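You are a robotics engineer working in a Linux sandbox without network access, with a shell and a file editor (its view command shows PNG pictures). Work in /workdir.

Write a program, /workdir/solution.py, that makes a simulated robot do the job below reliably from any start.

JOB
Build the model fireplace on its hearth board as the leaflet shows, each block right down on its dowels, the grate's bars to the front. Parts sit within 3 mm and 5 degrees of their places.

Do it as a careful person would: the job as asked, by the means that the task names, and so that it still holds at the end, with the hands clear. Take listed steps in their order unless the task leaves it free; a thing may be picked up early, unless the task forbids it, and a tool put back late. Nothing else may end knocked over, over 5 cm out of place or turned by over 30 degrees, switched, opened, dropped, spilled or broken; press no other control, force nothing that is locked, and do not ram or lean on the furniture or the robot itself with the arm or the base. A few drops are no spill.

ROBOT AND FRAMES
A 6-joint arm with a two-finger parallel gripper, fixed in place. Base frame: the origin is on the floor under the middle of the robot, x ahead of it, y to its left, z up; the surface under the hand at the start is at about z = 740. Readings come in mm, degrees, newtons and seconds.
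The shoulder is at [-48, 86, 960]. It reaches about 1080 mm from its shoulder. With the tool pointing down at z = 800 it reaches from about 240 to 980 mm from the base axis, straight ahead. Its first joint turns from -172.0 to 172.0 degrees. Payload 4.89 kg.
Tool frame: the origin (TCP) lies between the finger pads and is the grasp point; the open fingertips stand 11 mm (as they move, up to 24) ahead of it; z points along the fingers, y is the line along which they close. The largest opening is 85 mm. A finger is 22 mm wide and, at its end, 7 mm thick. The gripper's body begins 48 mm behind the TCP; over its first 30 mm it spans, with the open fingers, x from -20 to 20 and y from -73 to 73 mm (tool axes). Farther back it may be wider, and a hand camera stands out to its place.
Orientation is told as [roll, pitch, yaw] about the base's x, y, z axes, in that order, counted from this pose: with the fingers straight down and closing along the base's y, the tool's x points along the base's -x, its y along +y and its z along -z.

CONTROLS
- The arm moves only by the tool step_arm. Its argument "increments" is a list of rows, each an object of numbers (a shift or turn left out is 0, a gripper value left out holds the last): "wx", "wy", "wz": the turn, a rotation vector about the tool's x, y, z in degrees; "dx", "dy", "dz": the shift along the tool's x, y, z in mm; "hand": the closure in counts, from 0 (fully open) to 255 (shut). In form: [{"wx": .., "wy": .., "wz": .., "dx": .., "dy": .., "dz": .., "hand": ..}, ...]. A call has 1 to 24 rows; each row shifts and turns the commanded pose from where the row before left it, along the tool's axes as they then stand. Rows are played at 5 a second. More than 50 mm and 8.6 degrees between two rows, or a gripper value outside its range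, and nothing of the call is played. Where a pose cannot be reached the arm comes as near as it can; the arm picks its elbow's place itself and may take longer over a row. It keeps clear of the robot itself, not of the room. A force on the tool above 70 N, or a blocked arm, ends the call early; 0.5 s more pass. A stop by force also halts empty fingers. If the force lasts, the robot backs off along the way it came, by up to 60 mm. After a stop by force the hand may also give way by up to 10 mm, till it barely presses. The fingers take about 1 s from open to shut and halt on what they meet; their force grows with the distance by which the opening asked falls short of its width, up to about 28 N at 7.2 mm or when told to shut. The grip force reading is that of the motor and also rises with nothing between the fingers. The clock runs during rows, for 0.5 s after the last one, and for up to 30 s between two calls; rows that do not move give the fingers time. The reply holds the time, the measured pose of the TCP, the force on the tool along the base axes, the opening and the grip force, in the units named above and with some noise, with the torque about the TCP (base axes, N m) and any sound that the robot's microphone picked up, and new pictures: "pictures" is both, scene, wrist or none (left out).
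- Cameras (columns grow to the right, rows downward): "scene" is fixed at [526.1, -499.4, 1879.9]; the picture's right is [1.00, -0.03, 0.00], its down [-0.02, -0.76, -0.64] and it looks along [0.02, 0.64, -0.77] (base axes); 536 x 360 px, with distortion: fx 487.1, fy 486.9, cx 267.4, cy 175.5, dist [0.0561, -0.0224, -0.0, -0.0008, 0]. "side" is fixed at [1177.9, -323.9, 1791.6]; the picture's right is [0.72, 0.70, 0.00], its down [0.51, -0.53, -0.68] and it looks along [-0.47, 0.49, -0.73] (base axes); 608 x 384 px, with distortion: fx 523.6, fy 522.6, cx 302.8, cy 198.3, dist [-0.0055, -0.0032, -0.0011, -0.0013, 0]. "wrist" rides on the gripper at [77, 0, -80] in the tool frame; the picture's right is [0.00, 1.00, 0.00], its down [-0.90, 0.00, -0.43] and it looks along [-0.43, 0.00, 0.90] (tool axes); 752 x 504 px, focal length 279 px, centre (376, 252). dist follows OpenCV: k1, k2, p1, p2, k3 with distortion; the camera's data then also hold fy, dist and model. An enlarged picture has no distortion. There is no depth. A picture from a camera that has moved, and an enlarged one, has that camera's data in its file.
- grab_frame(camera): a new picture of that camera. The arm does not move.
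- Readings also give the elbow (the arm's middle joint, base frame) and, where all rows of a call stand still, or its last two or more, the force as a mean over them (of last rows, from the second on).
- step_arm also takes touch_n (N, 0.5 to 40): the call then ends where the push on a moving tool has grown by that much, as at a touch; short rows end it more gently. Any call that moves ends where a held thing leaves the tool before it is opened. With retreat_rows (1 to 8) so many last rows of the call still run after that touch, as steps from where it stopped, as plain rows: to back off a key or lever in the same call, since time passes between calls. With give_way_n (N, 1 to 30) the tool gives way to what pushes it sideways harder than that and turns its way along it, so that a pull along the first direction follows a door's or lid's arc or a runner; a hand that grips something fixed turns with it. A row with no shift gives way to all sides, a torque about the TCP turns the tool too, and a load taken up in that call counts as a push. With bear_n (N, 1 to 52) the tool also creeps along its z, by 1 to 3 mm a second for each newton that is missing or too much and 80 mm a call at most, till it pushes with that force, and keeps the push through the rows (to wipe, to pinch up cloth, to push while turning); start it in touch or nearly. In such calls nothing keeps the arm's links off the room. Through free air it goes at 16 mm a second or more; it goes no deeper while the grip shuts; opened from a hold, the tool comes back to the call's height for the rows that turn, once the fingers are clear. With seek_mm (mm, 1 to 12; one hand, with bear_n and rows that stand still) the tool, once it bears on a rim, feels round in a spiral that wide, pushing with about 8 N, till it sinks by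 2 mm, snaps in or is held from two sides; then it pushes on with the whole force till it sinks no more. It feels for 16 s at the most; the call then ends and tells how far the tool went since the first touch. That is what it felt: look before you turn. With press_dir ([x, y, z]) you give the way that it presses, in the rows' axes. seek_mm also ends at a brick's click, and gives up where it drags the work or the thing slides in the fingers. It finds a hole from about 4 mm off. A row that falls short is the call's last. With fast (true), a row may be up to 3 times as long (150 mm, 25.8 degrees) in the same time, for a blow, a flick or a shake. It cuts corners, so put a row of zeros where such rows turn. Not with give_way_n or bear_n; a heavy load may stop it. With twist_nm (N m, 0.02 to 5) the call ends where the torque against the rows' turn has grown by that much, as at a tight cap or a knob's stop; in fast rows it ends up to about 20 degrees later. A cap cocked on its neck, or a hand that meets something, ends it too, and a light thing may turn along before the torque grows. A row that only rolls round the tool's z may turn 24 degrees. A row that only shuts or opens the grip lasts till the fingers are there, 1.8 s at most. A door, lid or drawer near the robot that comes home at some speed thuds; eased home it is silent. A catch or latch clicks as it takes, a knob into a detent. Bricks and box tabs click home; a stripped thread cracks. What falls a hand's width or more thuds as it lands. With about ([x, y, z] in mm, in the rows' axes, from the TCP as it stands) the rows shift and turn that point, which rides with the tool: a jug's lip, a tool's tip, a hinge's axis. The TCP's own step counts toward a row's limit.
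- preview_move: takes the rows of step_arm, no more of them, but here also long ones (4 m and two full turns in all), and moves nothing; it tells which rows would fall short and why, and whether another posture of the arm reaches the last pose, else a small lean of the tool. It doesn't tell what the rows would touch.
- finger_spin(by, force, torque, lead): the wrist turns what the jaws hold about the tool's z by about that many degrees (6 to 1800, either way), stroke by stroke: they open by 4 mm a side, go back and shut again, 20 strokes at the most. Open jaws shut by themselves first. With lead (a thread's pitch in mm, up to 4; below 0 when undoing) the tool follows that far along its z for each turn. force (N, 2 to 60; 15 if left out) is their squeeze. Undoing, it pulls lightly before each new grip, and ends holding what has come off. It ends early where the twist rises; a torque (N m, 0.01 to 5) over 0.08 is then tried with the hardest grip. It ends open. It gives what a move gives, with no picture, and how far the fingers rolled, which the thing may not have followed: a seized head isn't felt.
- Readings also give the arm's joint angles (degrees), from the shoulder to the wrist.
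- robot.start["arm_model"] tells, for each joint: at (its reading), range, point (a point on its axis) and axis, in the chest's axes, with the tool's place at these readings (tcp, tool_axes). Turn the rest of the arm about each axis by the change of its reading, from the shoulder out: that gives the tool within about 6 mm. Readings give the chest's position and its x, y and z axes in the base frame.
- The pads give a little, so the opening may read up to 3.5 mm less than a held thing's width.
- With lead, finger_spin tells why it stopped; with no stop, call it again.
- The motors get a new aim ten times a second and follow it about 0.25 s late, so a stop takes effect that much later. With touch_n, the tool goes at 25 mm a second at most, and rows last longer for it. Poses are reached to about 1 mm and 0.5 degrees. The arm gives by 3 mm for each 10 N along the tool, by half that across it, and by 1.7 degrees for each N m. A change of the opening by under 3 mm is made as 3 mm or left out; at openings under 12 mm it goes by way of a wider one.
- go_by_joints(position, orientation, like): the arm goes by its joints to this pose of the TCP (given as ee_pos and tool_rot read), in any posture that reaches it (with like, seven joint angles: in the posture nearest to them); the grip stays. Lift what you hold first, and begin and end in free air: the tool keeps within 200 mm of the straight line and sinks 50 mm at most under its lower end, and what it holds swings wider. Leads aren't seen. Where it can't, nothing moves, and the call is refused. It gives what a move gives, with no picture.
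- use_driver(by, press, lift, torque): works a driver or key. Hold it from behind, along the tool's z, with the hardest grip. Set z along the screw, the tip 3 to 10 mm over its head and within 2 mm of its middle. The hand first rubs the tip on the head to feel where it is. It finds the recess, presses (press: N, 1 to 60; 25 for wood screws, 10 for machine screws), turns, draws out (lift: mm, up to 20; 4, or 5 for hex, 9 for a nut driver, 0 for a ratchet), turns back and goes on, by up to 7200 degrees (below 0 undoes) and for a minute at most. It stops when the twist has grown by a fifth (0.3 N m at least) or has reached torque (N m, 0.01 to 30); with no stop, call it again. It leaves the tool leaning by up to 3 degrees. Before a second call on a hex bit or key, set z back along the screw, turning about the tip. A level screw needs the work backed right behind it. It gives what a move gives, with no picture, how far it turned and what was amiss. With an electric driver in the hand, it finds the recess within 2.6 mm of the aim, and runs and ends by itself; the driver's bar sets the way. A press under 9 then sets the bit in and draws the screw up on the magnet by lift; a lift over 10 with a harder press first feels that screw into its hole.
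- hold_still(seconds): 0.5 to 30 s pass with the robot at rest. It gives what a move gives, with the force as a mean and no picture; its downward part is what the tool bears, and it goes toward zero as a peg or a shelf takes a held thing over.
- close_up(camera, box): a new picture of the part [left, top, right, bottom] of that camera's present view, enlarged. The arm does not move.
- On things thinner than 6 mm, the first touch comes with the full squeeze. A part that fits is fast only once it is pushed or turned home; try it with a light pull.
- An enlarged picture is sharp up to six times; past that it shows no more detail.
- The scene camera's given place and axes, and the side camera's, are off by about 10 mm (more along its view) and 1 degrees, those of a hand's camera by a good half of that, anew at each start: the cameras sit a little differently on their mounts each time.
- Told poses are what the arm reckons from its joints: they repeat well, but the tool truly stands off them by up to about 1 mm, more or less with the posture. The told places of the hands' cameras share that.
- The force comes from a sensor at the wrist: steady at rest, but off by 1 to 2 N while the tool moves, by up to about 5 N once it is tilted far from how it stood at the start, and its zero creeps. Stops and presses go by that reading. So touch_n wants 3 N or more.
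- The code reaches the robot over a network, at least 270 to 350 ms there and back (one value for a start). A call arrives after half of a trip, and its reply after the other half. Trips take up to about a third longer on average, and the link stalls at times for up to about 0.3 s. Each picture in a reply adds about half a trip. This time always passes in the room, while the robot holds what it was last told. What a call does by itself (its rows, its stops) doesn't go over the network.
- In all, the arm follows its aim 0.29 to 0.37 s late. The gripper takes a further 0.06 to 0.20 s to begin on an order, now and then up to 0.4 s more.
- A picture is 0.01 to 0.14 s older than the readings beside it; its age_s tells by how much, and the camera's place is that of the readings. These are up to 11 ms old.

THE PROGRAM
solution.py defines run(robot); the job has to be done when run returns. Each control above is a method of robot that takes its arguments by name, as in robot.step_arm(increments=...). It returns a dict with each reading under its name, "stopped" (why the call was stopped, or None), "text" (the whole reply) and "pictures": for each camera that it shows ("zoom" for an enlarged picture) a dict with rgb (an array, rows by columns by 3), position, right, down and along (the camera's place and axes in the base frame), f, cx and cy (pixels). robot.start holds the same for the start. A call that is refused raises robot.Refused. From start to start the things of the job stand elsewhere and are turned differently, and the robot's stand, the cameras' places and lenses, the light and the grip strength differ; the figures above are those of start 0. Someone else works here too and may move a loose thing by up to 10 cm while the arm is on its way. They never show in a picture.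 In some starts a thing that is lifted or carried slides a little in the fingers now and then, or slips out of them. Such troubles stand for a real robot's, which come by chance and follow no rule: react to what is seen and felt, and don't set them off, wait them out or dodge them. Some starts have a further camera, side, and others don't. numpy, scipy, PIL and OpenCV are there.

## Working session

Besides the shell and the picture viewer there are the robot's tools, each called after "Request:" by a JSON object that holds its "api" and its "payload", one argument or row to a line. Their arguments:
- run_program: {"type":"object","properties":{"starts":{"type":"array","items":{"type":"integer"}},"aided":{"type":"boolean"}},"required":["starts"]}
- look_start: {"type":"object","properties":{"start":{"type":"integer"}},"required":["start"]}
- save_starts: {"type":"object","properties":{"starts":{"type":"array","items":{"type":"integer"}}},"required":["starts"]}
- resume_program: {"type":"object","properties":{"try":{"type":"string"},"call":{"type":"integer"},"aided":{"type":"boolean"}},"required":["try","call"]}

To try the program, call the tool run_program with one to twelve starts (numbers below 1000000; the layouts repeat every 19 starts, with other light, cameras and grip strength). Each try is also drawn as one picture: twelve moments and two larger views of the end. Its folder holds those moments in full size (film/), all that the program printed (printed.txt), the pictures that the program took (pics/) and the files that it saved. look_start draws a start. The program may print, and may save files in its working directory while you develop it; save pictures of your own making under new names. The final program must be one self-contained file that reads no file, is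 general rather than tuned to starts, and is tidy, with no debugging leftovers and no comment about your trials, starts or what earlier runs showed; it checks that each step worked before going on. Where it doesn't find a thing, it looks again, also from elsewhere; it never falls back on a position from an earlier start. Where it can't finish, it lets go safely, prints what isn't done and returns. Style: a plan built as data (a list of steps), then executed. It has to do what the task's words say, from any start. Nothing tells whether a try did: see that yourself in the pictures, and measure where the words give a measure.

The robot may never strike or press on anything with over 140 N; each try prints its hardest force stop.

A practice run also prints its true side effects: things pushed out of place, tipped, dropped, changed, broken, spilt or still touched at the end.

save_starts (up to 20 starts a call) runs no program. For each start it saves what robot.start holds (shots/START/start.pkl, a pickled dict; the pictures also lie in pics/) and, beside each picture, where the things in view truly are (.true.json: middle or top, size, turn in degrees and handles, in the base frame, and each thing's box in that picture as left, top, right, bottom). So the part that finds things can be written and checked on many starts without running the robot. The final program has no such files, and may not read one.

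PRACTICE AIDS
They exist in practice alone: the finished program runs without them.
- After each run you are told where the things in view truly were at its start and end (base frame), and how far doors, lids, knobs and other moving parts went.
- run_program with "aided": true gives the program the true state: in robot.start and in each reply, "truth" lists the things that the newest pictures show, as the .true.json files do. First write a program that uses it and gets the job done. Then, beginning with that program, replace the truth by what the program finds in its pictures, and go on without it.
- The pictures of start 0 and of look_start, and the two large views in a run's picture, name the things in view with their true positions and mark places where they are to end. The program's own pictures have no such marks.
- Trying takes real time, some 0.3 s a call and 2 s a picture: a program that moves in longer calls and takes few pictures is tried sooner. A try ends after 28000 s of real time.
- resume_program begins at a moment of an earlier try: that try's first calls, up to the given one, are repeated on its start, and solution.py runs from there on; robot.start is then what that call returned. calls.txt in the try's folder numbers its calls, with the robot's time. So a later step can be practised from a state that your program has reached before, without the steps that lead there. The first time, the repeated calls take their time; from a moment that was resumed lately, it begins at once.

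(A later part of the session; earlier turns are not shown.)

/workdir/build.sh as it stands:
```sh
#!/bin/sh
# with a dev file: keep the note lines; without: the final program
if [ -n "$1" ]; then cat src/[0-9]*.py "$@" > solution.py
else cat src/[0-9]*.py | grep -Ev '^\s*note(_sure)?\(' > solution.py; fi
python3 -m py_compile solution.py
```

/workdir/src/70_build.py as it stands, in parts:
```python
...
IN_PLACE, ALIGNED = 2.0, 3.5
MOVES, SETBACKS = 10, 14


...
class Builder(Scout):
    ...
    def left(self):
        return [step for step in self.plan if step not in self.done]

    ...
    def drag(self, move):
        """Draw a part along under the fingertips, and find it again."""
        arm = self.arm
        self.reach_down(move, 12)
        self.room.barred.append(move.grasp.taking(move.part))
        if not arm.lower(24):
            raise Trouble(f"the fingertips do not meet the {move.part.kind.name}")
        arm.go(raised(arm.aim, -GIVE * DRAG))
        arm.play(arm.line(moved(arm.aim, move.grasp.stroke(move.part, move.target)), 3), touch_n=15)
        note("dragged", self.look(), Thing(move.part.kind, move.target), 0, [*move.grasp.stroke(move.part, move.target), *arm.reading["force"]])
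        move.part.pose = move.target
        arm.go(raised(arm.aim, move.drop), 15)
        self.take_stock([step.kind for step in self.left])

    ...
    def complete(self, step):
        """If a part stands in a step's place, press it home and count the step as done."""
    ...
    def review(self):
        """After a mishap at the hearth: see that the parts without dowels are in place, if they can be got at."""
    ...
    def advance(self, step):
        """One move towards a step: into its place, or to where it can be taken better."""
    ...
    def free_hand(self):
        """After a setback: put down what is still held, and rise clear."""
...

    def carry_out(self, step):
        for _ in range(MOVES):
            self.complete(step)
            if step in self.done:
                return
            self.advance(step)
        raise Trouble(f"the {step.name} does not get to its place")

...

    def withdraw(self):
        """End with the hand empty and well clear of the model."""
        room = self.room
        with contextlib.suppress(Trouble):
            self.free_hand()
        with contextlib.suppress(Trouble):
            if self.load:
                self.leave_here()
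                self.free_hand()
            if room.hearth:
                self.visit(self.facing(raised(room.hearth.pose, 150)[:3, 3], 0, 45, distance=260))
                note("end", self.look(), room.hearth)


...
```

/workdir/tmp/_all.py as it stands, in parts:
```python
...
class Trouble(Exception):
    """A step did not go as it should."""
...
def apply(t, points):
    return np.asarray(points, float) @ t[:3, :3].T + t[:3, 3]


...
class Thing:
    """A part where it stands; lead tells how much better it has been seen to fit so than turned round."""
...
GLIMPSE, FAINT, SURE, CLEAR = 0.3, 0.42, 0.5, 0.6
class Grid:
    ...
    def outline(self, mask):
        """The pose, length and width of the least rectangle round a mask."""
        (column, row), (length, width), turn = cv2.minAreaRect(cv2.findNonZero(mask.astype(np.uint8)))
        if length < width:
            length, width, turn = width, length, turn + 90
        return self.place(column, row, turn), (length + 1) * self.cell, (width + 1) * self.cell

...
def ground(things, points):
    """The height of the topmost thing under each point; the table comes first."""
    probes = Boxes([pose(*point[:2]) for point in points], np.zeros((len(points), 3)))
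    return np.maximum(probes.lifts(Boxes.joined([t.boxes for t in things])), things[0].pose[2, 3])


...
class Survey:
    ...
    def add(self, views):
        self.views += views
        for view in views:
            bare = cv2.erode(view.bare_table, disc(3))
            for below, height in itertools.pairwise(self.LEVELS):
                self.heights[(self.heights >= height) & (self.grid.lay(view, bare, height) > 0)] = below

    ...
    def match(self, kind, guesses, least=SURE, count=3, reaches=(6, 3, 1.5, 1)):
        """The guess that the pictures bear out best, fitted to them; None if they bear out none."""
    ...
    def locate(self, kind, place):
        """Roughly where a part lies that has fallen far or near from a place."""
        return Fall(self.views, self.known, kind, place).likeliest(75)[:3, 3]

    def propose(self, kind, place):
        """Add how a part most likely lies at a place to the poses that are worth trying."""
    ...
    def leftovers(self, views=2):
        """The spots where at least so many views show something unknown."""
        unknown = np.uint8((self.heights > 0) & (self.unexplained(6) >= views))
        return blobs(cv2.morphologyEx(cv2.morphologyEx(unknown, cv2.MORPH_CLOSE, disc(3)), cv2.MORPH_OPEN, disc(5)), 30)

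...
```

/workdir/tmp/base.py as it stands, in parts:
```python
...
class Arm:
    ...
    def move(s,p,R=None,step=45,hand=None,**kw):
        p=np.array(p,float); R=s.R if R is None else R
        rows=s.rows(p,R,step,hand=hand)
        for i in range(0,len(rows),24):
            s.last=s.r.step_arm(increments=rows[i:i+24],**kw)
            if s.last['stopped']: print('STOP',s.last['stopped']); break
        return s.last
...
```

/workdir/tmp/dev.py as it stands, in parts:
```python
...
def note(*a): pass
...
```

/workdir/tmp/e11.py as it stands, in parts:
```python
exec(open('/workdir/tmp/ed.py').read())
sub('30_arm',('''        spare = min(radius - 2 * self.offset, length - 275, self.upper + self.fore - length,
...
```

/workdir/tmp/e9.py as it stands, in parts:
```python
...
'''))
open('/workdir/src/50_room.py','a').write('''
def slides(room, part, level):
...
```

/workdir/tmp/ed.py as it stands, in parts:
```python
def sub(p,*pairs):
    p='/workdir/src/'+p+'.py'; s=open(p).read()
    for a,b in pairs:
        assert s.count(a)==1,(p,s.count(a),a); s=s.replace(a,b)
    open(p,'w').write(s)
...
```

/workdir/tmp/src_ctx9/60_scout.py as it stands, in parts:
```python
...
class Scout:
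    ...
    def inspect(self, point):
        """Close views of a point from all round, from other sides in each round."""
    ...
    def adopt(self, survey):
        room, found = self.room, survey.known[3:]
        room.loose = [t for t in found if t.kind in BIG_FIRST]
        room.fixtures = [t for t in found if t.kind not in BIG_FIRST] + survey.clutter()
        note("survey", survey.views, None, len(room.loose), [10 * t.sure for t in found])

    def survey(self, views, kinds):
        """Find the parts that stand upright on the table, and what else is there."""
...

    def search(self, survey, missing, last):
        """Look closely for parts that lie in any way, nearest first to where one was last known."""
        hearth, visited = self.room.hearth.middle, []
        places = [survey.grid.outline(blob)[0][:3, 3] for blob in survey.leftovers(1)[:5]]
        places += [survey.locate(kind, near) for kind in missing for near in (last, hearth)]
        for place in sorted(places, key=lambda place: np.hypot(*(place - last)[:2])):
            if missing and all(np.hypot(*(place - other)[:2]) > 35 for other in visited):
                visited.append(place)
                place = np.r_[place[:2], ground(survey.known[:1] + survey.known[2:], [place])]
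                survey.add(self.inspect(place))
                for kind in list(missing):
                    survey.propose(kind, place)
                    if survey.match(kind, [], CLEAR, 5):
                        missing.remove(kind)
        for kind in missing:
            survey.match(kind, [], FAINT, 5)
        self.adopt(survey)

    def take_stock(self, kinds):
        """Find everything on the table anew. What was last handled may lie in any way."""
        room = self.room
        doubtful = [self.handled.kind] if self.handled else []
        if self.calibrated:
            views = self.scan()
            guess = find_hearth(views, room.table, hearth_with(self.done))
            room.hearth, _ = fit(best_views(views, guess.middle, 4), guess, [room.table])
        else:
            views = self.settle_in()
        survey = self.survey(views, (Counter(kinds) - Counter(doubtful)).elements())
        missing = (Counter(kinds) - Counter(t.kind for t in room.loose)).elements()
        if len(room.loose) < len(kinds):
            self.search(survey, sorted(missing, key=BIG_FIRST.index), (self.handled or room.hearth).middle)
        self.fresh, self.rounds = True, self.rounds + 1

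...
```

```bash
cd /workdir; ./build.sh tmp/hooks.py && cat tmp/hooks.py; echo ------; cat tmp/h_awk.py; echo ------; cat tmp/h_drop2.py; echo -----; cat tmp/t65.py; echo ----; cat tmp/t60.py; echo; cat tmp/t64.py
```

```text
import pickle, time, traceback, io, sys
_log=open('log.txt','w'); _n=[0]
_View_init=View.__init__
def _vi(self,camera,picture,hand=None):
    _View_init(self,camera,picture,hand); self.picture=picture; self.w=round(_B.arm.width)
View.__init__=_vi
def note_sure(t,s): t.sure=s
def _pack(v):
    p={k:v.picture[k] for k in('position','right','down','along','f','cx','cy')}
    p['jpg']=cv2.imencode('.png',v.picture['rgb'])[1]
    return p,(v.w,v.hand.pose)
def note(tag,view=None,thing=None,value=0,vec=()):
    _n[0]+=1
    tr=''
    if thing is not None and _B.truth and tag!='lookout':
        pts=thing.kind.points if thing.kind.name!='hearth board' else HEARTH.points
        mid=apply(thing.pose,(pts.min(0)+pts.max(0))/2)
        c=[t for t in _B.truth if t['name'].endswith(thing.kind.name)]
        if c:
            t=min(c,key=lambda t:np.linalg.norm(t['centre']-mid))
            tr='true-est(tool) %s yaw %.0f tilt %s'%(np.round((t['centre']-mid)@_B.arm.at[:3,:3],1).tolist(),(t['yaw']-heading(thing.pose[:,0])+90)%180-90,t['tilt'])
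    print(f'{_n[0]:3d} c{_B.calls if _B else 0} {tag:10s} {float(value):.2f}',np.round(np.array(vec,float),1).tolist(),tr,file=_log,flush=True)
    if tag.startswith("TROUBLE") and tag[8:] not in ("fall","something has been moved"): print('c%d'%_B.calls,tag[8:70])
    if view is not None and len(view if isinstance(view,list) else [0]):
        vs=view if isinstance(view,list) else [view]; cam=vs[0].camera
        pickle.dump(dict(views=[_pack(v) for v in vs],kind=thing and thing.kind.name,pose=thing and thing.pose,mount=cam.mount,zoom=cam.zoom,wood=cam.wood,hearth=_B.room.hearth.pose,done=[s.name for s in _B.done],truth=_B.truth,
            clutter=[(s.own,s.frame) for t in _B.room.fixtures if t.kind.name=='clutter' for s in t.kind.solids],
            things=[(t.kind.name,t.pose,t.kind.size) for t in _B.room.things()]),open(f'n{_n[0]:03d}_{tag}.pkl','wb'))
_B=None
_bi=Builder.__init__
def _merge(new):
    T=_B.truth=list(_B.truth or []); fresh=[]
    for t in new:
        same=[x for x in T if x['name']==t['name'] and not any(x is f for f in fresh)]
        full=len([x for x in T if x['name']==t['name']])>=(2 if t['name'] in('log rack','brick pier') else 1)
        if same:
            x=min(same,key=lambda x:np.linalg.norm(np.subtract(x['centre'],t['centre'])))
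            if full or np.linalg.norm(np.subtract(x['centre'],t['centre']))<12: T[:]=[y for y in T if y is not x]
        T.append(t); fresh.append(t)
class _Count:
    def __init__(s,r): s.r=r
    def __getattr__(s,k):
        v=getattr(s.r,k)
        if k in('step_arm','close_up','grab_frame','hold_still'):
            def f(**kw):
                _B.calls+=1; out=v(**kw)
                if out.get('truth'): _merge(out['truth'])
                if out.get('stopped') and 'as much as was asked' not in out['stopped']: print('    stop c%d:'%_B.calls,out['stopped'][:110],np.round(numbers(inverse(_B.room.hearth.pose)@_B.in_hand().pose)[:3]) if _B.load else '',file=_log,flush=True)
                return out
            return f
        return v
def _binit(self,robot,plan):
    global _B; _B=self; self.calls=0; self.truth=None; _bi(self,_Count(robot),plan)
Builder.__init__=_binit
_run=run
def run(robot):
    t0=time.time()
    if 'arm_model' in robot.start: pickle.dump({k:robot.start[k] for k in('arm_model','chest position','ee_pos')},open('start.pkl','wb'))
    try: _run(robot)
    except Exception: traceback.print_exc(file=_log); _log.flush(); print('EXC',sys.exc_info()[1])
    print('calls',_B.calls,'t',_B.arm.reading['time_s'],'real',round(time.time()-t0))
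------
_awk=set(); _carry=Builder.carry; _rng=np.random.default_rng()
def _carry2(self,target,height):
    n=len(self.done); load=self.load; room=self.room; H=room.hearth.pose; kind=load.kind
    if n in _awk or n not in (0,1,6,7,10) or kind is not PLAN[n].kind: return _carry(self,target,height)
    _awk.add(n); push=None
    for _ in range(3000):
        if kind is PANEL:
            lf=[t for t in room.fixtures if t.kind is LEAFLET][0]
            at=lf.pose@pose(_rng.uniform(-150,150),-68-_rng.uniform(14,30),0,rz=180*_rng.integers(2)); up=2; push=lf.pose[:3,1]
            if kind.boxes.at(at).gap(room.obstacles(room.table))<0: continue
        else:
            on=kind is RACK
            at=H@pose(_rng.uniform(-170,170),_rng.uniform(-110,110),20*on,rz=_rng.uniform(25,65)+90*_rng.integers(4) if kind is not LINTEL else 180*_rng.integers(2)); up=22
            g=kind.boxes.at(at).gap(SLAB.boxes.at(H) if on else room.hearth.boxes)
            if not 0.5<g<4 or on and ground([room.table,room.hearth],[at[:3,3]+d for d in([6,6,0],[-6,-6,0],[6,-6,0],[-6,6,0])]).min()<H[2,3]+19: continue
        sh=Boxes.joined([load.grasp.hand(8),kind.boxes.at(load.held)])
        if not room.is_free(raised(load.tool(at),up),sh,room.obstacles(room.table),-3 if push is not None else 0): continue
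        h=room.hover(load.tool(at),self.shape())
        if h is None: continue
        _carry(self,at,max(h,up)); self.arm.lower(max(h,up)-up+0.5,step=5); self.arm.set_width(load.grasp.width+8)
        if push is not None:
            self.arm.go(raised(self.arm.aim,14)); self.arm.go(moved(self.arm.aim,push*24+[0,0,12]),4)
        self.arm.go(raised(self.arm.aim,40)); self.arm.set_width(0)
        note('AWKWARD '+kind.name,None,None,0,numbers(inverse(H)@at)); raise Trouble('fall')
    return _carry(self,target,height)
Builder.carry=_carry2
------
class _Stop(BaseException): pass
_rng=None; _dropped=set(); _last=[None]
_carry=Builder.carry
def _carry2(self,target,height):
    global _rng
    if _rng is None: _rng=np.random.default_rng(int(abs(self.robot.start['ee_pos'][0]*1000+self.robot.start['ee_pos'][1]*10))+SEED)
    n=len(self.done); load=self.load
    if _rng.random()>CHANCE[n]: return _carry(self,target,height)
    _dropped.add(n)
    path=self.room.carry(self.arm.aim,raised(load.tool(target),height),load.grasp.hand(),hanging(load.kind,load.held))
    k=int(_rng.integers(0,len(path))); first=max(0,k-16); self.arm.follow(path[:first]); chunk=path[first:k+3]
    rows=[dict(zip(("dx","dy","dz","wx","wy","wz"),map(float,numbers(inverse(a)@b)))) for a,b in zip([self.arm.aim]+chunk,chunk)]
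    rows[k-first]['hand']=int(max(0,(OPEN-load.grasp.width-14)*3))
    self.arm._call(rows); self.arm.aim=self.arm.at; self.arm.set_width(0)
    note('DROPPED %s row %d/%d'%(load.kind.name,k,len(path)),None,None,0,numbers(inverse(self.room.hearth.pose)@path[k]@load.held)[:3]); _last[0]=load.kind
    raise Trouble('fall')
Builder.carry=_carry2
_stock=Builder.take_stock; _lost=[0]
def _stock2(self,kinds):
    _stock(self,kinds)
    lost=Counter(kinds)-Counter(t.kind for t in self.room.loose)
    known=self.room.loose+[Thing(s.kind,self.places(s)[0]) for s in self.done]
    for k in set(lost)|({_last[0]} if _last[0] else set()):
        for t in _B.truth:
            if t['name'].endswith(k.name):
                near=min([np.linalg.norm(p.middle-t['centre']) for p in known if p.kind is k],default=999)
                note('LANDED '+k.name,None,None,near,[*apply(inverse(self.room.hearth.pose),t['centre']),t['tilt']])
                if k in lost and near>15:
                    _lost[0]+=1
                    if _lost[0]==3: note('lost',self.inspect(np.array(t['centre']))+self.scan(),Thing(k,pose(*t['centre']))); print('LOST',k.name); raise _Stop
    if not lost: _lost[0]=0
    _last[0]=None
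Builder.take_stock=_stock2
_run0=_run
def _run(robot):
    try: _run0(robot)
    except _Stop: pass
SEED=2; CHANCE=[.25,.2,.2,.3,.3,.3,.35,.35,.35,.35,.35,.35]
-----
__name__='x'
exec(open('/workdir/tmp/t62.py').read())
d,b=state('/workdir/runs/031_start316/n402_held.pkl'); room=b.room; K=room.kinematics
at=d['views'][0][1][1]; hand=hand_shape(24,24).boxes
part=Thing(PANEL,raised(d['pose'],-89)); room.loose.append(part)
m,final=b.choose(b.left[0]); goal=raised(m.grasp.taking(part),m.lift); table=room.table
scan=table.pose @ tool_pose([-0.38 * table.kind.size[0], -0.1 * table.kind.size[1], OVERHEAD],180)
scan2=table.pose @ tool_pose([0,0, OVERHEAD],0)
for g in (goal,scan,scan2):
    t0=time.time(); path=room.route(at,g,hand); print('route',path and [round(K.posture(t)['roll']) for t in path],round(time.time()-t0,1))
    s=K.span(at,g); print(s[:,3:]); ps=tool_poses(s[0]+np.linspace(0,1,12)[:,None]*(s[1]-s[0])); print([(round(K.posture(t)['roll']),np.round(K.posture(t)['spare']).tolist()) for t in ps][:6])
print('--')
a=raised(at,10)
print('turned goal',room.route(at,goal@pose(rz=180),hand) is not None)
for along,back,side in [(-0.38, -0.1, 1), (-0.27, 0.2, 1), (-0.15, -0.1, 1)]:
    s=table.pose @ tool_pose([along * table.kind.size[0], back * table.kind.size[1], OVERHEAD],90 + 90 * side)
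    inward = -unit(s[:3, 3] * [1, 1, 0])
    for pull in range(0,300,15):
        t=moved(s, inward * pull)
        if K.reaches(t,15) and room.is_free(t,hand,room.obstacles(berth=1)):
            p=room.route(a,t,hand)
            if p:
                print(along,pull)
                for q in p[::3]:
                    P=K.posture(q); el,w1,w2,w3=P['joints']; fore=unit(w1-el); link=unit(w3-w2); up=unit(el-K.origin)
                    ang=lambda u,v:np.degrees(np.arctan2(np.cross(u,v)@P['across'],u@v))
                    print('  ',q[:3,3].round(),tool_angles(q).round(),round(P['turn']),round(ang(np.array([0,0,1.]),up)),round(ang(up,fore)),round(ang(fore,link)),round(P['roll']),round(P['spare']))
                break
----
# planner Monte-Carlo: fallen part -> chain of moves; checks routes and carries exist
exec(open('/workdir/tmp/rooms.py').read())
import os
def first_room(run):
    _KIN[:]=[Kinematics(load(run+'/start.pkl'))]
    f=[f for f in sorted(glob.glob(run+'/n00*_survey.pkl')) if int(os.path.basename(f)[1:4])>=3]
    d=max((load(x) for x in f[:2]),key=lambda d:len(d['things'])); room=noted_room(d)
    room.table,room.walls=find_table(unpack(d)[3:11],room.hearth.pose[2,3])
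    for t in room.fixtures:
        if t.kind.name=='clutter': t.kind.margin=0
    return room
RUNS=sorted(glob.glob('/workdir/runs/02[678]_start*'))
def builder(room,n):
    b=Builder.__new__(Builder); b.room=copy.copy(room); b.room.loose=list(room.loose); b.plan=PLAN; b.tumbled=set(); b.record(PLAN[:n])
    for s in PLAN[:n]:
        b.room.loose.remove([t for t in b.room.loose if t.kind is s.kind][0])
    return b
def chain(b,step):
    log=[]
    for k in range(6):
        try: m,final=b.choose(step)
        except Trouble as e: return 'UNREACH',log
        b.room.loose.remove(m.part); a=raised(m.grasp.taking(m.part),m.lift); e=raised(m.target@m.grasp.tool,m.drop)
        log.append((round(m.cost,1),np.round(m.target[2,:3]).astype(int).tolist()))
        if b.room.carry(a,e,m.grasp.hand(),hanging(m.part.kind,inverse(m.grasp.tool))) is None: return 'NOCARRY',log+[(a,e,m)]
        if final and m.part.kind is step.kind: return 'ok',log
        b.room.loose.append(Thing(m.part.kind,m.target))
    return 'LOOP',log
def case(seed):
    rng=np.random.default_rng(seed); run=RUNS[rng.integers(len(RUNS))]; room=first_room(run)
    if len(room.loose)<12: return None
    n=int(rng.integers(12)); step=PLAN[n]; b=builder(room,n); room=b.room
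    part=[t for t in room.loose if t.kind is step.kind][0]; room.loose.remove(part)
    for _ in range(200):
        u=rng.uniform(0,1.); p=part.middle*(1-u)+room.hearth.middle*u+rng.normal(0,45,3); p[2]=room.table.pose[2,3]
        rest=step.kind.rests[rng.integers(1,len(step.kind.rests))] if rng.random()<0.85 else step.kind.rests[0]
        t=Thing(step.kind,moved(pose(rz=rng.uniform(0,360))@rest,p))
        if inside(room.table,p)>15 and t.boxes.gap(room.obstacles(room.table))>0: break
    room.loose.append(t); return run,b,step,t
if __name__=='__main__':
  for seed in range(int(sys.argv[1]),int(sys.argv[2])):
    c=case(seed)
    if not c: continue
    run,b,step,t=c; t0=time.time(); where=apply(inverse(b.room.table.pose),t.middle).round()[:2]; gap=t.boxes.gap(b.room.obstacles(b.room.table,t),99); up=t.pose[2,:3].round(1)
    res,log=chain(b,step)
    print(seed,run[-12:],step.name,up,where,'gap%.0f'%gap,res,len(log),[l[0] for l in log if len(l)==2],'%.0fs'%(time.time()-t0),flush=True)

__name__='x'
exec(open('/workdir/tmp/t62.py').read())
def chain2(b,verbose=True):
    step=b.left[0]; back=inverse(b.room.hearth.pose); log=[]
    for k in range(8):
        t0=time.time()
        try: m,final=b.choose(step)
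        except Trouble as e: return 'UNREACH',log
        log.append('%s%s'%('D' if not m.grasp.width else 'F' if final else 'm','' if m.part.kind is step.kind else '*'))
        if verbose: print('  ->',m.part.kind.name,final,m.grasp.width,m.grasp.lean,apply(back,Thing(m.part.kind,m.target).middle),m.target[2,:3],round(m.cost,1),tool_angles(m.grasp.taking(m.part)),'%.0fs'%(time.time()-t0))
        b.room.loose.remove(m.part); a=raised(m.grasp.taking(m.part),m.lift); e=raised(m.target@m.grasp.tool,m.drop)
        if m.grasp.width and b.room.carry(a,e,m.grasp.hand(),hanging(m.part.kind,inverse(m.grasp.tool))) is None: return 'NOCARRY',log
        if final: return 'ok',log
        b.room.loose.append(Thing(m.part.kind,m.target))
    return 'LOOP',log
if len(sys.argv)>1 and sys.argv[1].endswith('pkl'):
  for f in sys.argv[1:]:
    d,b=state(f); print(f); print(chain2(b))
```

```bash
cd /workdir; cat src/45_search.py
```

```text
# ---------------------------------------------------------------- finding things

GLIMPSE, FAINT, SURE, CLEAR = 0.3, 0.42, 0.5, 0.6


class Grid:
    """A level grid round a frame's origin, onto which pictures are laid at any height."""

    def __init__(self, frame, length, depth, cell):
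        self.cell = cell
        self.shape = int(length / cell), int(depth / cell)
        self.frame = frame @ pose(-length / 2, -depth / 2)

    def lay(self, view, image, height=0.0, outside=0):
        seen = inverse(view.pose) @ raised(self.frame, height)
        focal = view.focal * view.camera.zoom
        lens = np.array([[focal, 0, view.centre[0]], [0, focal, view.centre[1]], [0, 0, 1]])
        warp = lens @ (seen[:3, [0, 1, 3]] * [self.cell, self.cell, 1])
        return cv2.warpPerspective(image.astype(np.float32), warp, self.shape, borderValue=outside,
                                   flags=cv2.INTER_NEAREST | cv2.WARP_INVERSE_MAP)

    def place(self, column, row, turn):
        return self.frame @ pose(column * self.cell, row * self.cell, rz=turn)

    def outline(self, mask):
        """The pose, length and width of the least rectangle round a mask."""
        (column, row), (length, width), turn = cv2.minAreaRect(cv2.findNonZero(mask.astype(np.uint8)))
        if length < width:
            length, width, turn = width, length, turn + 90
        return self.place(column, row, turn), (length + 1) * self.cell, (width + 1) * self.cell

    def rectangles(self, area, length, width, count, rim=np.inf, edges=None):
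        """The poses at which a rectangle, or its rim alone, best fits a map of areas and one of edges."""
        reach = int((np.hypot(length, width) / 2 + 12) / self.cell)
        x, y = np.mgrid[-reach:reach + 1, -reach:reach + 1][::-1] * self.cell
        turns = np.arange(0, 180, np.clip(300 / max(length, width), 2, 15))
        size = [fft.next_fast_len(n + reach) for n in area.shape]
        maps = [fft.fft2(m, size) for m in ([area] if edges is None else [area, edges])]
        best, turn = np.zeros((2, *area.shape), np.float32)
        for angle in turns:
            c, s = np.cos(np.radians(angle)), np.sin(np.radians(angle))
            along, across = np.abs(c * x + s * y) - length / 2, np.abs(c * y - s * x) - width / 2
            out = np.maximum(along, across)
            inner, outer, line = (out < -1) & (out > -rim), (out > 2) & (out < 9), np.exp(-(out / self.cell) ** 2)
            kernels = [inner / inner.sum() - 0.6 * outer / outer.sum(),
                       2 * line / line.sum() * np.sign(along - across) * complex(c, -s) ** 2]
            score = fft.ifft2(sum(m * fft.fft2(k.astype(np.complex64), size) for m, k in zip(maps, kernels)))
            score = score.real[reach:, reach:][:area.shape[0], :area.shape[1]]
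            turn[score > best] = angle
            best = np.maximum(best, score)
        for _ in range(count):
            _, score, _, (column, row) = cv2.minMaxLoc(best)
            if score > 0.25:
                yield self.place(column, row, turn[row, column])
            cv2.circle(best, (column, row), int((min(length, width) / 4 + 4) / self.cell), 0, -1)


def blobs(mask, least):
    """The connected pieces of a mask with at least so many cells, the largest first."""
    count, labels, stats, _ = cv2.connectedComponentsWithStats(mask.astype(np.uint8))
    areas = stats[:, cv2.CC_STAT_AREA]
    return [labels == k for k in sorted(range(1, count), key=lambda k: -areas[k]) if areas[k] >= least]


def crowding(values):
    """How many of some lengths lie near each mm, counted from the least."""
    return np.convolve(np.bincount(np.int32(values - values.min())), np.hanning(13), "same")


def find_table(views, height):
    """The table and the walls round it, from the straight edges of the wood that the views show."""
    grid = Grid(pose(400, 0, height), 2400, 2400, 4.0)
    votes = sum(grid.lay(view, view.bare_table) for view in views)
    pieces = blobs(cv2.morphologyEx(np.uint8(votes > 0), cv2.MORPH_OPEN, disc(21)), 1500)
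    if not pieces:
        raise Trouble("the table is not in sight")
    rows, columns = np.nonzero(cv2.morphologyEx(np.uint8(np.any(pieces, axis=0)), cv2.MORPH_GRADIENT, disc(3)))
    rim = apply(grid.frame, np.c_[columns, rows, 0 * rows] * grid.cell)
    turn = max(np.arange(0, 90, 0.1), key=lambda turn: sum(
        np.square(crowding(values)).sum() for values in apply(pose(rz=-turn), rim).T[:2]))
    fits = []
    for frame in (pose(z=height, rz=turn + quarter) for quarter in range(0, 360, 90)):
        low, high = np.transpose([[side * (min(side * values) + crowding(side * values)[:40].argmax())
                                   for side in (1, -1)] for values in apply(inverse(frame), rim).T[:2]])
        fits.append((frame @ pose(*(low + high) / 2), high - low))
    at, size = max(fits, key=lambda f: (f[1][0] > f[1][1], f[0][:3, 1] @ f[0][:3, 3]))
    return [Thing(kind, at) for kind in furniture(*size)]


def inside(table, points):
    """How far points lie within the table's edges."""
    return (table.kind.body[1, :2] - np.abs(apply(inverse(table.pose), points)[..., :2])).min(-1)


def ground(things, points):
    """The height of the topmost thing under each point; the table comes first."""
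    probes = Boxes([pose(*point[:2]) for point in points], np.zeros((len(points), 3)))
    return np.maximum(probes.lifts(Boxes.joined([t.boxes for t in things])), things[0].pose[2, 3])


def best_views(views, point, count):
    """The views that show a point largest and most nearly from above."""
    showing = [v for v in views if v.shows(v.pixels(point), 15)]
    return sorted(showing, key=lambda v: -v.scale(point) * unit(v.pose[:3, 3] - point)[2] ** 4)[:count]


def find_hearth(views, table, kind):
    """The hearth board by its red rim, and its front by the slab that lies on it."""
    grid = Grid(table.pose, *table.kind.size[:2], 4.0)
    fits = []
    for view in views:
        rim = (view.colour[..., 1] > 0.06) & (view.colour[..., 0] > -0.05)
        for at in grid.rectangles(grid.lay(view, rim, HEARTH.size[2]), *HEARTH.size[:2], 1, rim=20):
            fits += [fit([view], Thing(kind, at @ pose(rz=turn)), [table], (10, 6, 3, 1.5),
                         (10, 10, 8, 1, 1, 5)) for turn in (0, 180)]
    hearth, sure = max(fits, key=lambda f: f[1], default=(None, 0))
    if sure < SURE:
        raise Trouble("the hearth board is not in sight")
    return Thing(kind, pose(*hearth.pose[:2, 3], table.pose[2, 3], rz=heading(hearth.pose[:, 0])))


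class Fall:
    """The search for a fallen part: many poses, each let down on what is there, are tried on the views."""

    STRIDE = 4

    def __init__(self, views, known, kind, place):
        self.known, self.kind, self.place = known[:1] + known[2:], kind, place
        self.views = sorted(best_views(views, place, len(views)), key=lambda view: -view.scale(place))[:6]
        self.maps = [self.evidence(view) for view in self.views]
        self.grid = Grid(pose(*place[:2]), 480, 480, 4.0)
        cells = [self.grid.place(column, row, 0)[:3, 3] for row, column in np.ndindex(self.grid.shape)]
        self.ground = cv2.erode(np.float32(ground(self.known, cells)).reshape(self.grid.shape), disc(3))
        marks = np.array(list(itertools.product((-1, -0.8, -0.4, 0, 0.4, 0.8, 1), repeat=3)))
        marks = marks[np.isin((np.abs(marks) == 1).sum(1), (1, 2))]
        self.points, self.outward = marks * kind.size / 2, np.trunc(marks)
        on_edge = np.abs(self.outward).sum(1) == 2
        spans = np.where(self.outward, 1, np.array(kind.size) / 5).prod(1)
        self.area, self.length = spans * ~on_edge, spans * on_edge
        self.along = (self.outward == 0) * on_edge[:, None]

    def evidence(self, view):
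        """Coarse maps: the odds for the part against what is known there, that thing's distance, and edges."""
        rows, columns = np.mgrid[0:view.shape[1]:self.STRIDE, 0:view.shape[0]:self.STRIDE]
        solids, depth = view.cast(np.c_[columns.ravel(), rows.ravel()].astype(float), self.known)
        names = finishes(solids)
        colour = cv2.blur(view.colour, (self.STRIDE,) * 2)[rows, columns].reshape(-1, 3)

        def like(finish):
            return np.exp(-0.5 * np.square((colour - finish) / [0.1, 0.07, 0.55]).sum(1))

        usual = like([FINISH[name] for name in names])
        own = np.max([like(FINISH[name]) for name in set(finishes(self.kind.solids)) - {"wood", "log", "hole"}], 0)
        odds = (own - usual) / (own + usual + 0.05) * (np.isfinite(depth) & ~np.isin(names, ("hand", "paper")))
        edges = cv2.GaussianBlur(view.edges(2.0), (0, 0), 2.0)[rows, columns]
        return np.float32(np.dstack([np.c_[odds, np.minimum(depth, 2000)].reshape(edges.shape), edges]))

    def sunk(self, points):
        """How far the deepest of some points lies under the top of what is there."""
        cells = apply(inverse(self.grid.frame), points)[..., :2] / self.grid.cell
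        return (View.sample(self.ground, cells.round()) - points[..., 2]).max(-1)

    def tried(self, poses):
        """Let poses of the part's middle down till they touch. Returns how far the views bear each out."""
        turns = poses[:, :3, :3].transpose(0, 2, 1)
        total = 100 * np.minimum(inside(self.known[0], poses[:, :3, 3]) - 10, 0)
        points = self.points @ turns + poses[:, None, :3, 3]
        rise = self.sunk(points)
        poses[:, 2, 3] += rise
        points[..., 2] += rise[:, None]
        for view, maps in zip(self.views, self.maps):
            sight = view.pose[:3, 3] - points
            distance = np.linalg.norm(sight, axis=2)
            facing = (sight @ poses[:, :3, :3] * self.outward).max(2) / distance
            pixels = view.pixels(points)
            odds, depth, *edge = np.moveaxis(View.sample(maps, pixels / self.STRIDE), 2, 0)
            x, y = np.moveaxis(unit(view.pixels(points + self.along @ turns) - pixels), 2, 0)
            lined = edge[0] * (y * y - x * x) - edge[1] * 2 * x * y
            seen = (facing > 0) & (distance < depth + 6)
            total = total + (seen * facing * odds) @ self.area + 8 * (seen * lined) @ self.length
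        return total

    def likeliest(self, spread):
        """The pose of the part's bulk, by random steps uphill from many beginnings."""
        random = np.random.default_rng(0)
        rests = itertools.islice(itertools.cycle(self.kind.all_rests), 2000)
        poses = np.array([pose(rz=random.uniform(0, 360)) @ rest for rest in rests] * 2)
        poses[2000:, :3, :3] = Rotation.random(2000, random).as_matrix()
        poses[:, :3, 3] = self.place + random.normal(0, spread, (len(poses), 3))
        scores = np.concatenate([self.tried(some) for some in np.split(poses, 4)])
        for keep, reach in zip(np.geomspace(200, 10, 24).astype(int), np.geomspace(10, 1, 24)):
            steps = random.normal(0, reach, (800 // keep * keep, 6))
            steps[:keep] = steps[random.random(steps.shape) < 0.5] = 0
            poses = np.tile(poses[np.argsort(-scores)[:keep]], (800 // keep, 1, 1))
            poses[:, :3, :3] = Rotation.from_rotvec(1.5 * steps[:, 3:], True).as_matrix() @ poses[:, :3, :3]
            poses[:, :3, 3] += steps[:, :3]
            scores = self.tried(poses).reshape(-1, keep)
            poses, scores = poses[scores.argmax(0) * keep + np.arange(keep)], scores.max(0)
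        return poses[scores.argmax()] @ pose(*-self.kind.body.mean(0))


class Survey:
    """What stands on the table, from the space that the views leave when the bare top is cut away."""

    LEVELS = [*range(0, 88, 4), *range(88, 200, 12)]

    def __init__(self, views, known, likely):
        self.views, self.known, self.likely = [], list(known), list(likely)
        self.table = known[0]
        self.grid = Grid(self.table.pose, *self.table.kind.size[:2], 2.0)
        self.heights = np.full(self.grid.shape[::-1], self.LEVELS[-1])
        self.add(views)

    def add(self, views):
        self.views += views
        for view in views:
            bare = cv2.erode(view.bare_table, disc(3))
            for below, height in itertools.pairwise(self.LEVELS):
                self.heights[(self.heights >= height) & (self.grid.lay(view, bare, height) > 0)] = below

    def unexplained(self, height):
        """For each cell, how many views show something unknown at a height."""
        return sum(self.grid.lay(v, v.unexplained(self.known), height) for v in self.views)

    def layer(self, height, beside):
        """At a height: the share of the views that show something unknown, and their edges there."""
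        area, edges, count = 0, 0, 0.5
        for view in self.views:
            free = 1 - view.silhouette(beside + [view.hand])
            laid = self.grid.lay(view, np.dstack([view.lines, view.unexplained(self.known), free]), height)
            turn = np.exp(2j * np.radians(heading(view.pose[:3, 0] @ self.grid.frame[:3, :3])))
            edges = edges + (laid[..., 0] - 1j * laid[..., 1]) * laid[..., 3] * np.complex64(turn)
            area, count = area + laid[..., 2], count + laid[..., 3]
        return area / count, edges / count

    def match(self, kind, guesses, least=SURE, count=3, reaches=(6, 3, 1.5, 1)):
        """The guess that the pictures bear out best, fitted to them; None if they bear out none."""
        things = [t for t in self.likely if t.kind is kind] + [Thing(kind, at) for at in guesses]
        fits = [fit(best_views(self.views, t.middle, count), t, self.known, reaches) for t in things]
        taken = Boxes.joined([t.boxes for t in self.known[2:]])
        for thing, sure in sorted(fits, key=lambda f: -f[1]):
            if sure > least and thing.boxes.gap(taken) > -DOWEL - 1:
                note_sure(thing, sure)
                self.known.append(thing)
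                return thing
        return None

    def guesses(self, kind):
        """Where a part that stands upright may be, by its top face."""
        length, width, height = kind.size
        area, edges = self.layer(height, self.known[2:])
        return [at @ pose(rz=turn) for at in self.grid.rectangles(area, length, width, 3, edges=edges)
                for turn in range(0, 360 // len(kind.turns), 180 if abs(length - width) > 8 else 90)]

    def locate(self, kind, place):
        """Roughly where a part lies that has fallen far or near from a place."""
        return Fall(self.views, self.known, kind, place).likeliest(75)[:3, 3]

    def propose(self, kind, place):
        """Add how a part most likely lies at a place to the poses that are worth trying."""
        fall = Fall(self.views, self.known, kind, place)
        at, views, known = fall.likeliest(35), fall.views[:4], fall.known
        flips = [Thing(kind, at @ flip) for flip in kind.flips]
        depths = np.array([fall.sunk(flip.points) for flip in flips])
        fits = dict(fit(views, flip, known, (4, 2, 1.5, 1), ANYHOW)
                    for flip in itertools.compress(flips, depths < depths.min() + DOWEL - 2))
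        part = right_way_up(views, list(fits), known)
        sure = fits[part]
        level = moved(lying(kind, part.pose)[0], np.r_[part.middle[:2], ground(known, [part.middle])])
        flat, flat_sure = fit(views, Thing(kind, level), known, (2, 1.5, 1))
        note("fallen " + kind.name, None, part, sure, [10 * flat_sure, *part.pose[2, :3] * 10])
        self.likely.append(flat if apart(level, part.pose)[1] < 4 and flat_sure > 0.7 * sure else part)

    def find_fixtures(self):
        """The roll of tape, and the leaflet by the front of its foot, as the table behind it can't be seen."""
        length, depth, _ = LEAFLET.size
        feet = [at @ pose(rz=180 * (at[:3, 1] @ self.table.pose[:3, 1] < 0)) @ pose(y=depth / 4)
                for at in self.grid.rectangles(np.float32(self.heights > 0), length, depth / 2, 3)]
        self.match(LEAFLET, feet, SURE, 8, (14, 8, 4))
        self.match(TAPE, self.guesses(TAPE), FAINT, 3, (14, 8, 4, 2))

    def leftovers(self, views=2):
        """The spots where at least so many views show something unknown."""
        unknown = np.uint8((self.heights > 0) & (self.unexplained(6) >= views))
        return blobs(cv2.morphologyEx(cv2.morphologyEx(unknown, cv2.MORPH_CLOSE, disc(3)), cv2.MORPH_OPEN, disc(5)), 30)

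    def clutter(self):
        """Boxes round whatever else stands on the table; a small spot is low, or under a part its shadow."""
        solids, level = [], self.table.pose[2, 3]
        for blob in self.leftovers():
            at, size, _ = self.grid.outline(blob)
            if size < 45 and ground(self.known[:1] + self.known[2:], [at[:3, 3]]) > level + 1:
                continue
            for low, high in [(0, 30), (30, 60), (60, 90), (90, 200)]:
                if low < 2 * size and (blob & (self.heights > low)).sum() > 20:
                    at, length, width = self.grid.outline(blob & (self.heights > low))
                    solids.append(Solid("stone", corners(block(length + 10, width + 10, high)), at))
        return [Thing(Kind("clutter", (0, 0, 0), solids), np.eye(4))] if solids else []
```

```bash
cd /workdir; cat tmp/t62.py; echo; cat tmp/rooms.py | head -60; timeout 300 python3 tmp/t65.py 2>&1 | cut -c1-250 | head -20
```

```text
exec(open('/workdir/tmp/rooms.py').read())
import os
def state(f):
    run=os.path.dirname(f); _KIN[:]=[Kinematics(load(run+'/start.pkl'))]
    d=load(f); room=noted_room(d)
    for t in room.fixtures:
        if t.kind.name=='clutter': t.kind.margin=0
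    b=Builder.__new__(Builder); b.room=room; b.plan=PLAN; b.tumbled=set(); b.done=[s for s in PLAN if s.name in d['done']]
    return d,b
if __name__=='__main__':
  ims=[]
  for f in sys.argv[1:]:
    d,b=state(f); room=b.room; back=inverse(room.hearth.pose); print(f,d['done'])
    for t in room.loose:
        if np.linalg.norm(apply(back,t.middle)[:2])<200: print('  ',t.kind.name,apply(back,t.middle),t.pose[2,:3],round(heading((back@t.pose)[:,0])),round(t.boxes.gap(room.obstacles(room.table,t),99),1))
    for t in room.fixtures:
        if t.kind.name=='clutter': print('   clutter',[(apply(back,p[:3,3]).round().tolist(),h.round().tolist()) for p,h in zip(t.boxes.poses,t.boxes.halves) if np.linalg.norm(apply(back,p[:3,3])[:2])<300])
    t0=time.time()
    try: m,final=b.choose(b.left[0]); print('  ->',m.part.kind.name,final,m.grasp.width,apply(back,m.target[:3,3]),m.target[2,:3],round(m.cost,1),tool_angles(m.grasp.taking(m.part)))
    except Trouble as e: print('  ',e)
    print('   %.0f s'%(time.time()-t0)); ims.append(draw_room(room))
  cv2.imwrite('/workdir/tmp/o.png',np.vstack(ims))

exec(open('/workdir/tmp/dev.py').read())
sys.path.insert(0,'/workdir/tmp'); from lay import things as lay_things
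def true_room(s):
    T=lay_things(s); st=load(f'/workdir/shots/{s}/start.pkl'); room=Room(Kinematics(st))
    at,lf=load('/workdir/tmp/tables.pkl')[s]; at=moved(at,[0,0,740-at[2,3]]); lf=moved(lf,[0,0,740-lf[2,3]])
    room.table,room.walls=[Thing(k,at) for k in furniture(1200,472)]
    th=true_things(T); room.hearth=[t for t in th if t.kind is HEARTH][0]
    room.fixtures=[Thing(LEAFLET,lf)]+[Thing(Kind('clutter',(0,0,0),[Solid('stone',corners(block(70,70,200)),at@pose(-520,165)),Solid('stone',corners(block(112,112,30)),at@pose(509,156))],margin=2.0),np.eye(4))]
    room.loose=[t for t in th if t.kind not in(HEARTH,LEAFLET)]
    return room
def draw_room(room,paths=(),k=0.6):
    im=np.full((int(600*k),int(1300*k),3),255,np.uint8); back=inverse(room.table.pose)
    P=lambda p:((apply(back,p)[...,:2]*[1,-1]+[650,270])*k).astype(np.int32)
    for t in room.things(room.walls):
        for s in t.kind.solids: cv2.polylines(im,[cv2.convexHull(P(apply(t.pose,s.points)))],True,(0,110,0) if t in room.loose else (120,120,120),1,cv2.LINE_AA)
    a=np.radians(np.arange(-40,100,2)); cv2.polylines(im,[P(np.c_[60+920*np.cos(a),920*np.sin(a),a*0])],False,(200,200,255),1)
    for pts,col in paths: cv2.polylines(im,[P(pts)],False,col,1,cv2.LINE_AA)
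    return im
def add_part(room,step,place):
    solids=room.hearth.kind.solids+[Solid(s.finish,s.points,place) for s in step.kind.solids]
    room.hearth=Thing(Kind(HEARTH.name,HEARTH.size,solids),room.hearth.pose)
route [-157, -157, -155, -154, -154, -155, -156, -157, -159, -160, -160, -160] 0.0
[[-135.1  -61.     0. ]
 [-135.1    0.     0. ]]
[(-157, 6.0), (-156, 8.0), (-155, 9.0), (-154, 11.0), (-154, 13.0), (-155, 16.0)]
route [-154, -152, -151, -151, -151, -152, -154, -155, -148, -141, -134, -127, -120, -113, -105, -98, -91, -83, -76, -76] 0.0
[[-135.1  -61.     0. ]
 [-224.9    0.     0. ]]
[(-157, 6.0), (-147, 6.0), (-136, 7.0), (-126, 9.0), (-117, 11.0), (-109, 14.0)]
route [-154, -152, -151, -151, -151, -152, -154, -155, -149, -143, -137, -130, -124, -118, -112, -106, -100, -93, -87, -81, -75, -68, -62, -55, -49, -42, -36, -29, -23, -16, -9, -2, 5, 12, 19, 26, 33, 40, 47, 54, 61, 61] 0.0
[[-135.1  -61.     0. ]
 [-404.9    0.     0. ]]
[(-157, 6.0), (-129, 7.0), (-99, 12.0), (-75, 20.0), (-58, 30.0), (-45, 40.0)]
--
turned goal True
-0.38 0
   [ 99. 496. 893.] [-135.  -53.    0.] 84 25 141 -122 -154 6
   [ 99. 496. 975.] [-135.  -31.    0.] 78 -1 130 -65 -151 14
   [  99.  496. 1057.] [-135.   -8.    0.] 72 -3 108 -21 -154 20
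   [ 127.  513. 1085.] [-151.   -0.    0.] 68 2 97 -9 -141 24
   [ 170.  539. 1085.] [-176.   -0.    0.] 64 6 92 -8 -120 28
```

```bash
cd /workdir; ls runs/031_start313/*survey* | head -20; timeout 500 python3 tmp/t64.py runs/029_start204/n159_survey.pkl runs/029_start202/n024_survey.pkl runs/029_start207/n151_survey.pkl 2>&1 | cut -c1-200
```

```text
runs/031_start313/n001_survey.pkl
runs/031_start313/n003_survey.pkl
runs/031_start313/n007_survey.pkl
runs/031_start313/n016_survey.pkl
runs/031_start313/n018_survey.pkl
runs/031_start313/n1006_survey.pkl
runs/031_start313/n1008_survey.pkl
runs/031_start313/n1103_survey.pkl
runs/031_start313/n116_survey.pkl
runs/031_start313/n210_survey.pkl
runs/031_start313/n254_survey.pkl
runs/031_start313/n257_survey.pkl
runs/031_start313/n373_survey.pkl
runs/031_start313/n470_survey.pkl
runs/031_start313/n559_survey.pkl
runs/031_start313/n654_survey.pkl
runs/031_start313/n758_survey.pkl
runs/031_start313/n849_survey.pkl
runs/031_start313/n946_survey.pkl
runs/029_start204/n159_survey.pkl
  -> fire grate False 0 0.0 [-123.53  -63.85   26.5 ] [0. 0. 1.] 0.0 [-37.03  -0.     0.  ] 1s
  -> fire grate True 20 0 [ 0.  19.7 43.5] [0. 0. 1.] 2.6 [-37.03  -0.     0.  ] 0s
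('ok', ['D', 'F'])
runs/029_start202/n024_survey.pkl
  -> fire grate False 0 0.0 [  9.29 117.93  10.  ] [0. 1. 0.] 0.0 [69.35 -0.    0.  ] 2s
  -> fire grate False 26 0 [-81.52 161.63   6.5 ] [0. 0. 1.] 6.5 [159.35  29.     0.  ] 0s
  -> fire grate True 20 0 [-0.  19.7 43.5] [0. 0. 1.] 2.7 [45. -0.  0.] 0s
('ok', ['D', 'm', 'F'])
runs/029_start207/n151_survey.pkl
  -> wall panel False 0 0.0 [-62.91  83.24  39.08] [0. 0. 1.] 0.0 [44.91 10.    0.  ] 13s
  -> wall panel True 14 -16 [ 0.   42.2  75.75] [0. 0. 1.] 9.8 [-45.08  20.    16.  ] 11s
('ok', ['D', 'F'])
```

```bash
cd /workdir; cat tmp/ed.py; cp -r src tmp/src_ctx10; cat > tmp/e12.py <<'EOF'
exec(open('/workdir/tmp/ed.py').read())
import re
def rep(f,a,b):
    p='/workdir/src/'+f; s=open(p).read(); assert s.count(a)==1,(f,a,s.count(a)); open(p,'w').write(s.replace(a,b))
def btw(f,a,b,new):
    p='/workdir/src/'+f; s=open(p).read(); i=s.index(a); j=s.index(b,i); open(p,'w').write(s[:i]+new+s[j:])
btw('60_scout.py','    def search(self','    def take_stock','''    def search(self, survey, missing, last):
        """Look closely for parts that lie in any way: first where the views hint at one, then all over the hearth."""
        hearth, visited = self.room.hearth, []
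        hints = [survey.grid.outline(blob)[0][:3, 3] for blob in survey.leftovers(1)[:5]]
        hints += [survey.locate(kind, near) for kind in missing for near in (last, hearth.middle)]
        others = [last, *apply(hearth.pose, list(itertools.product((-110, 0, 110), (-45, 45), [0])))]
        for places in (hints, others):
            for place in sorted(places, key=lambda place: np.hypot(*(place - last)[:2])):
                if missing and all(np.hypot(*(place - other)[:2]) > 35 for other in visited):
                    visited.append(place)
                    place = np.r_[place[:2], ground(survey.known[:1] + survey.known[2:], [place])]
                    survey.add(self.inspect(place))
                    for kind in list(missing):
                        survey.propose(kind, place)
                        if survey.match(kind, [], CLEAR, 5):
                            missing.remove(kind)
            missing = [kind for kind in missing if not survey.match(kind, [], FAINT, 5)]
        self.adopt(survey)

''')
rep('70_build.py','''        move.part.pose = move.target
''','''        self.handled = Thing(move.part.kind, move.target)
''')
rep('70_build.py','MOVES, SETBACKS = 10, 14\n','TRIES = 24\n')
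btw('70_build.py','    def carry_out(self, step):','    def withdraw','''    def get_bearings(self):
        self.free_hand()
        self.take_stock([step.kind for step in self.left])
        self.review()

    def carry_out(self, step, tries):
        """Make moves till a step is done, counting each as a try."""
        self.complete(step)
        while step not in self.done:
            tries[step] += 1
            if tries[step] % 8 == 0:
                raise Trouble(f"the {step.name} does not get to its place")
            self.advance(step)
            self.complete(step)

    def build(self):
        """Work through the plan, taking stock afresh after each setback. Returns the last one."""
        setback, tries = None, Counter()
        while self.left and tries[self.left[0]] < TRIES:
            try:
                self.get_bearings()
                for step in self.left:
                    self.carry_out(step, tries)
            except Trouble as trouble:
                setback = trouble
                tries.update(self.left[:1])
                note("TROUBLE " + str(trouble))
        return setback

''')
rep('50_room.py','    return None\n\n\n\ndef slides','    return None\n\n\ndef slides')
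EOF
python3 tmp/e12.py; sed -n '/def get_bearings/,/def withdraw/p' src/70_build.py | head -5
```

```text
def sub(p,*pairs):
    p='/workdir/src/'+p+'.py'; s=open(p).read()
    for a,b in pairs:
        assert s.count(a)==1,(p,s.count(a),a); s=s.replace(a,b)
    open(p,'w').write(s)
def between(p,a,b,new):
    p='/workdir/src/'+p+'.py'; s=open(p).read(); i=s.index(a); j=s.index(b,i) if b else len(s)
    open(p,'w').write(s[:i]+new+s[j:])
    def get_bearings(self):
        self.free_hand()
        self.take_stock([step.kind for step in self.left])
        self.review()
```

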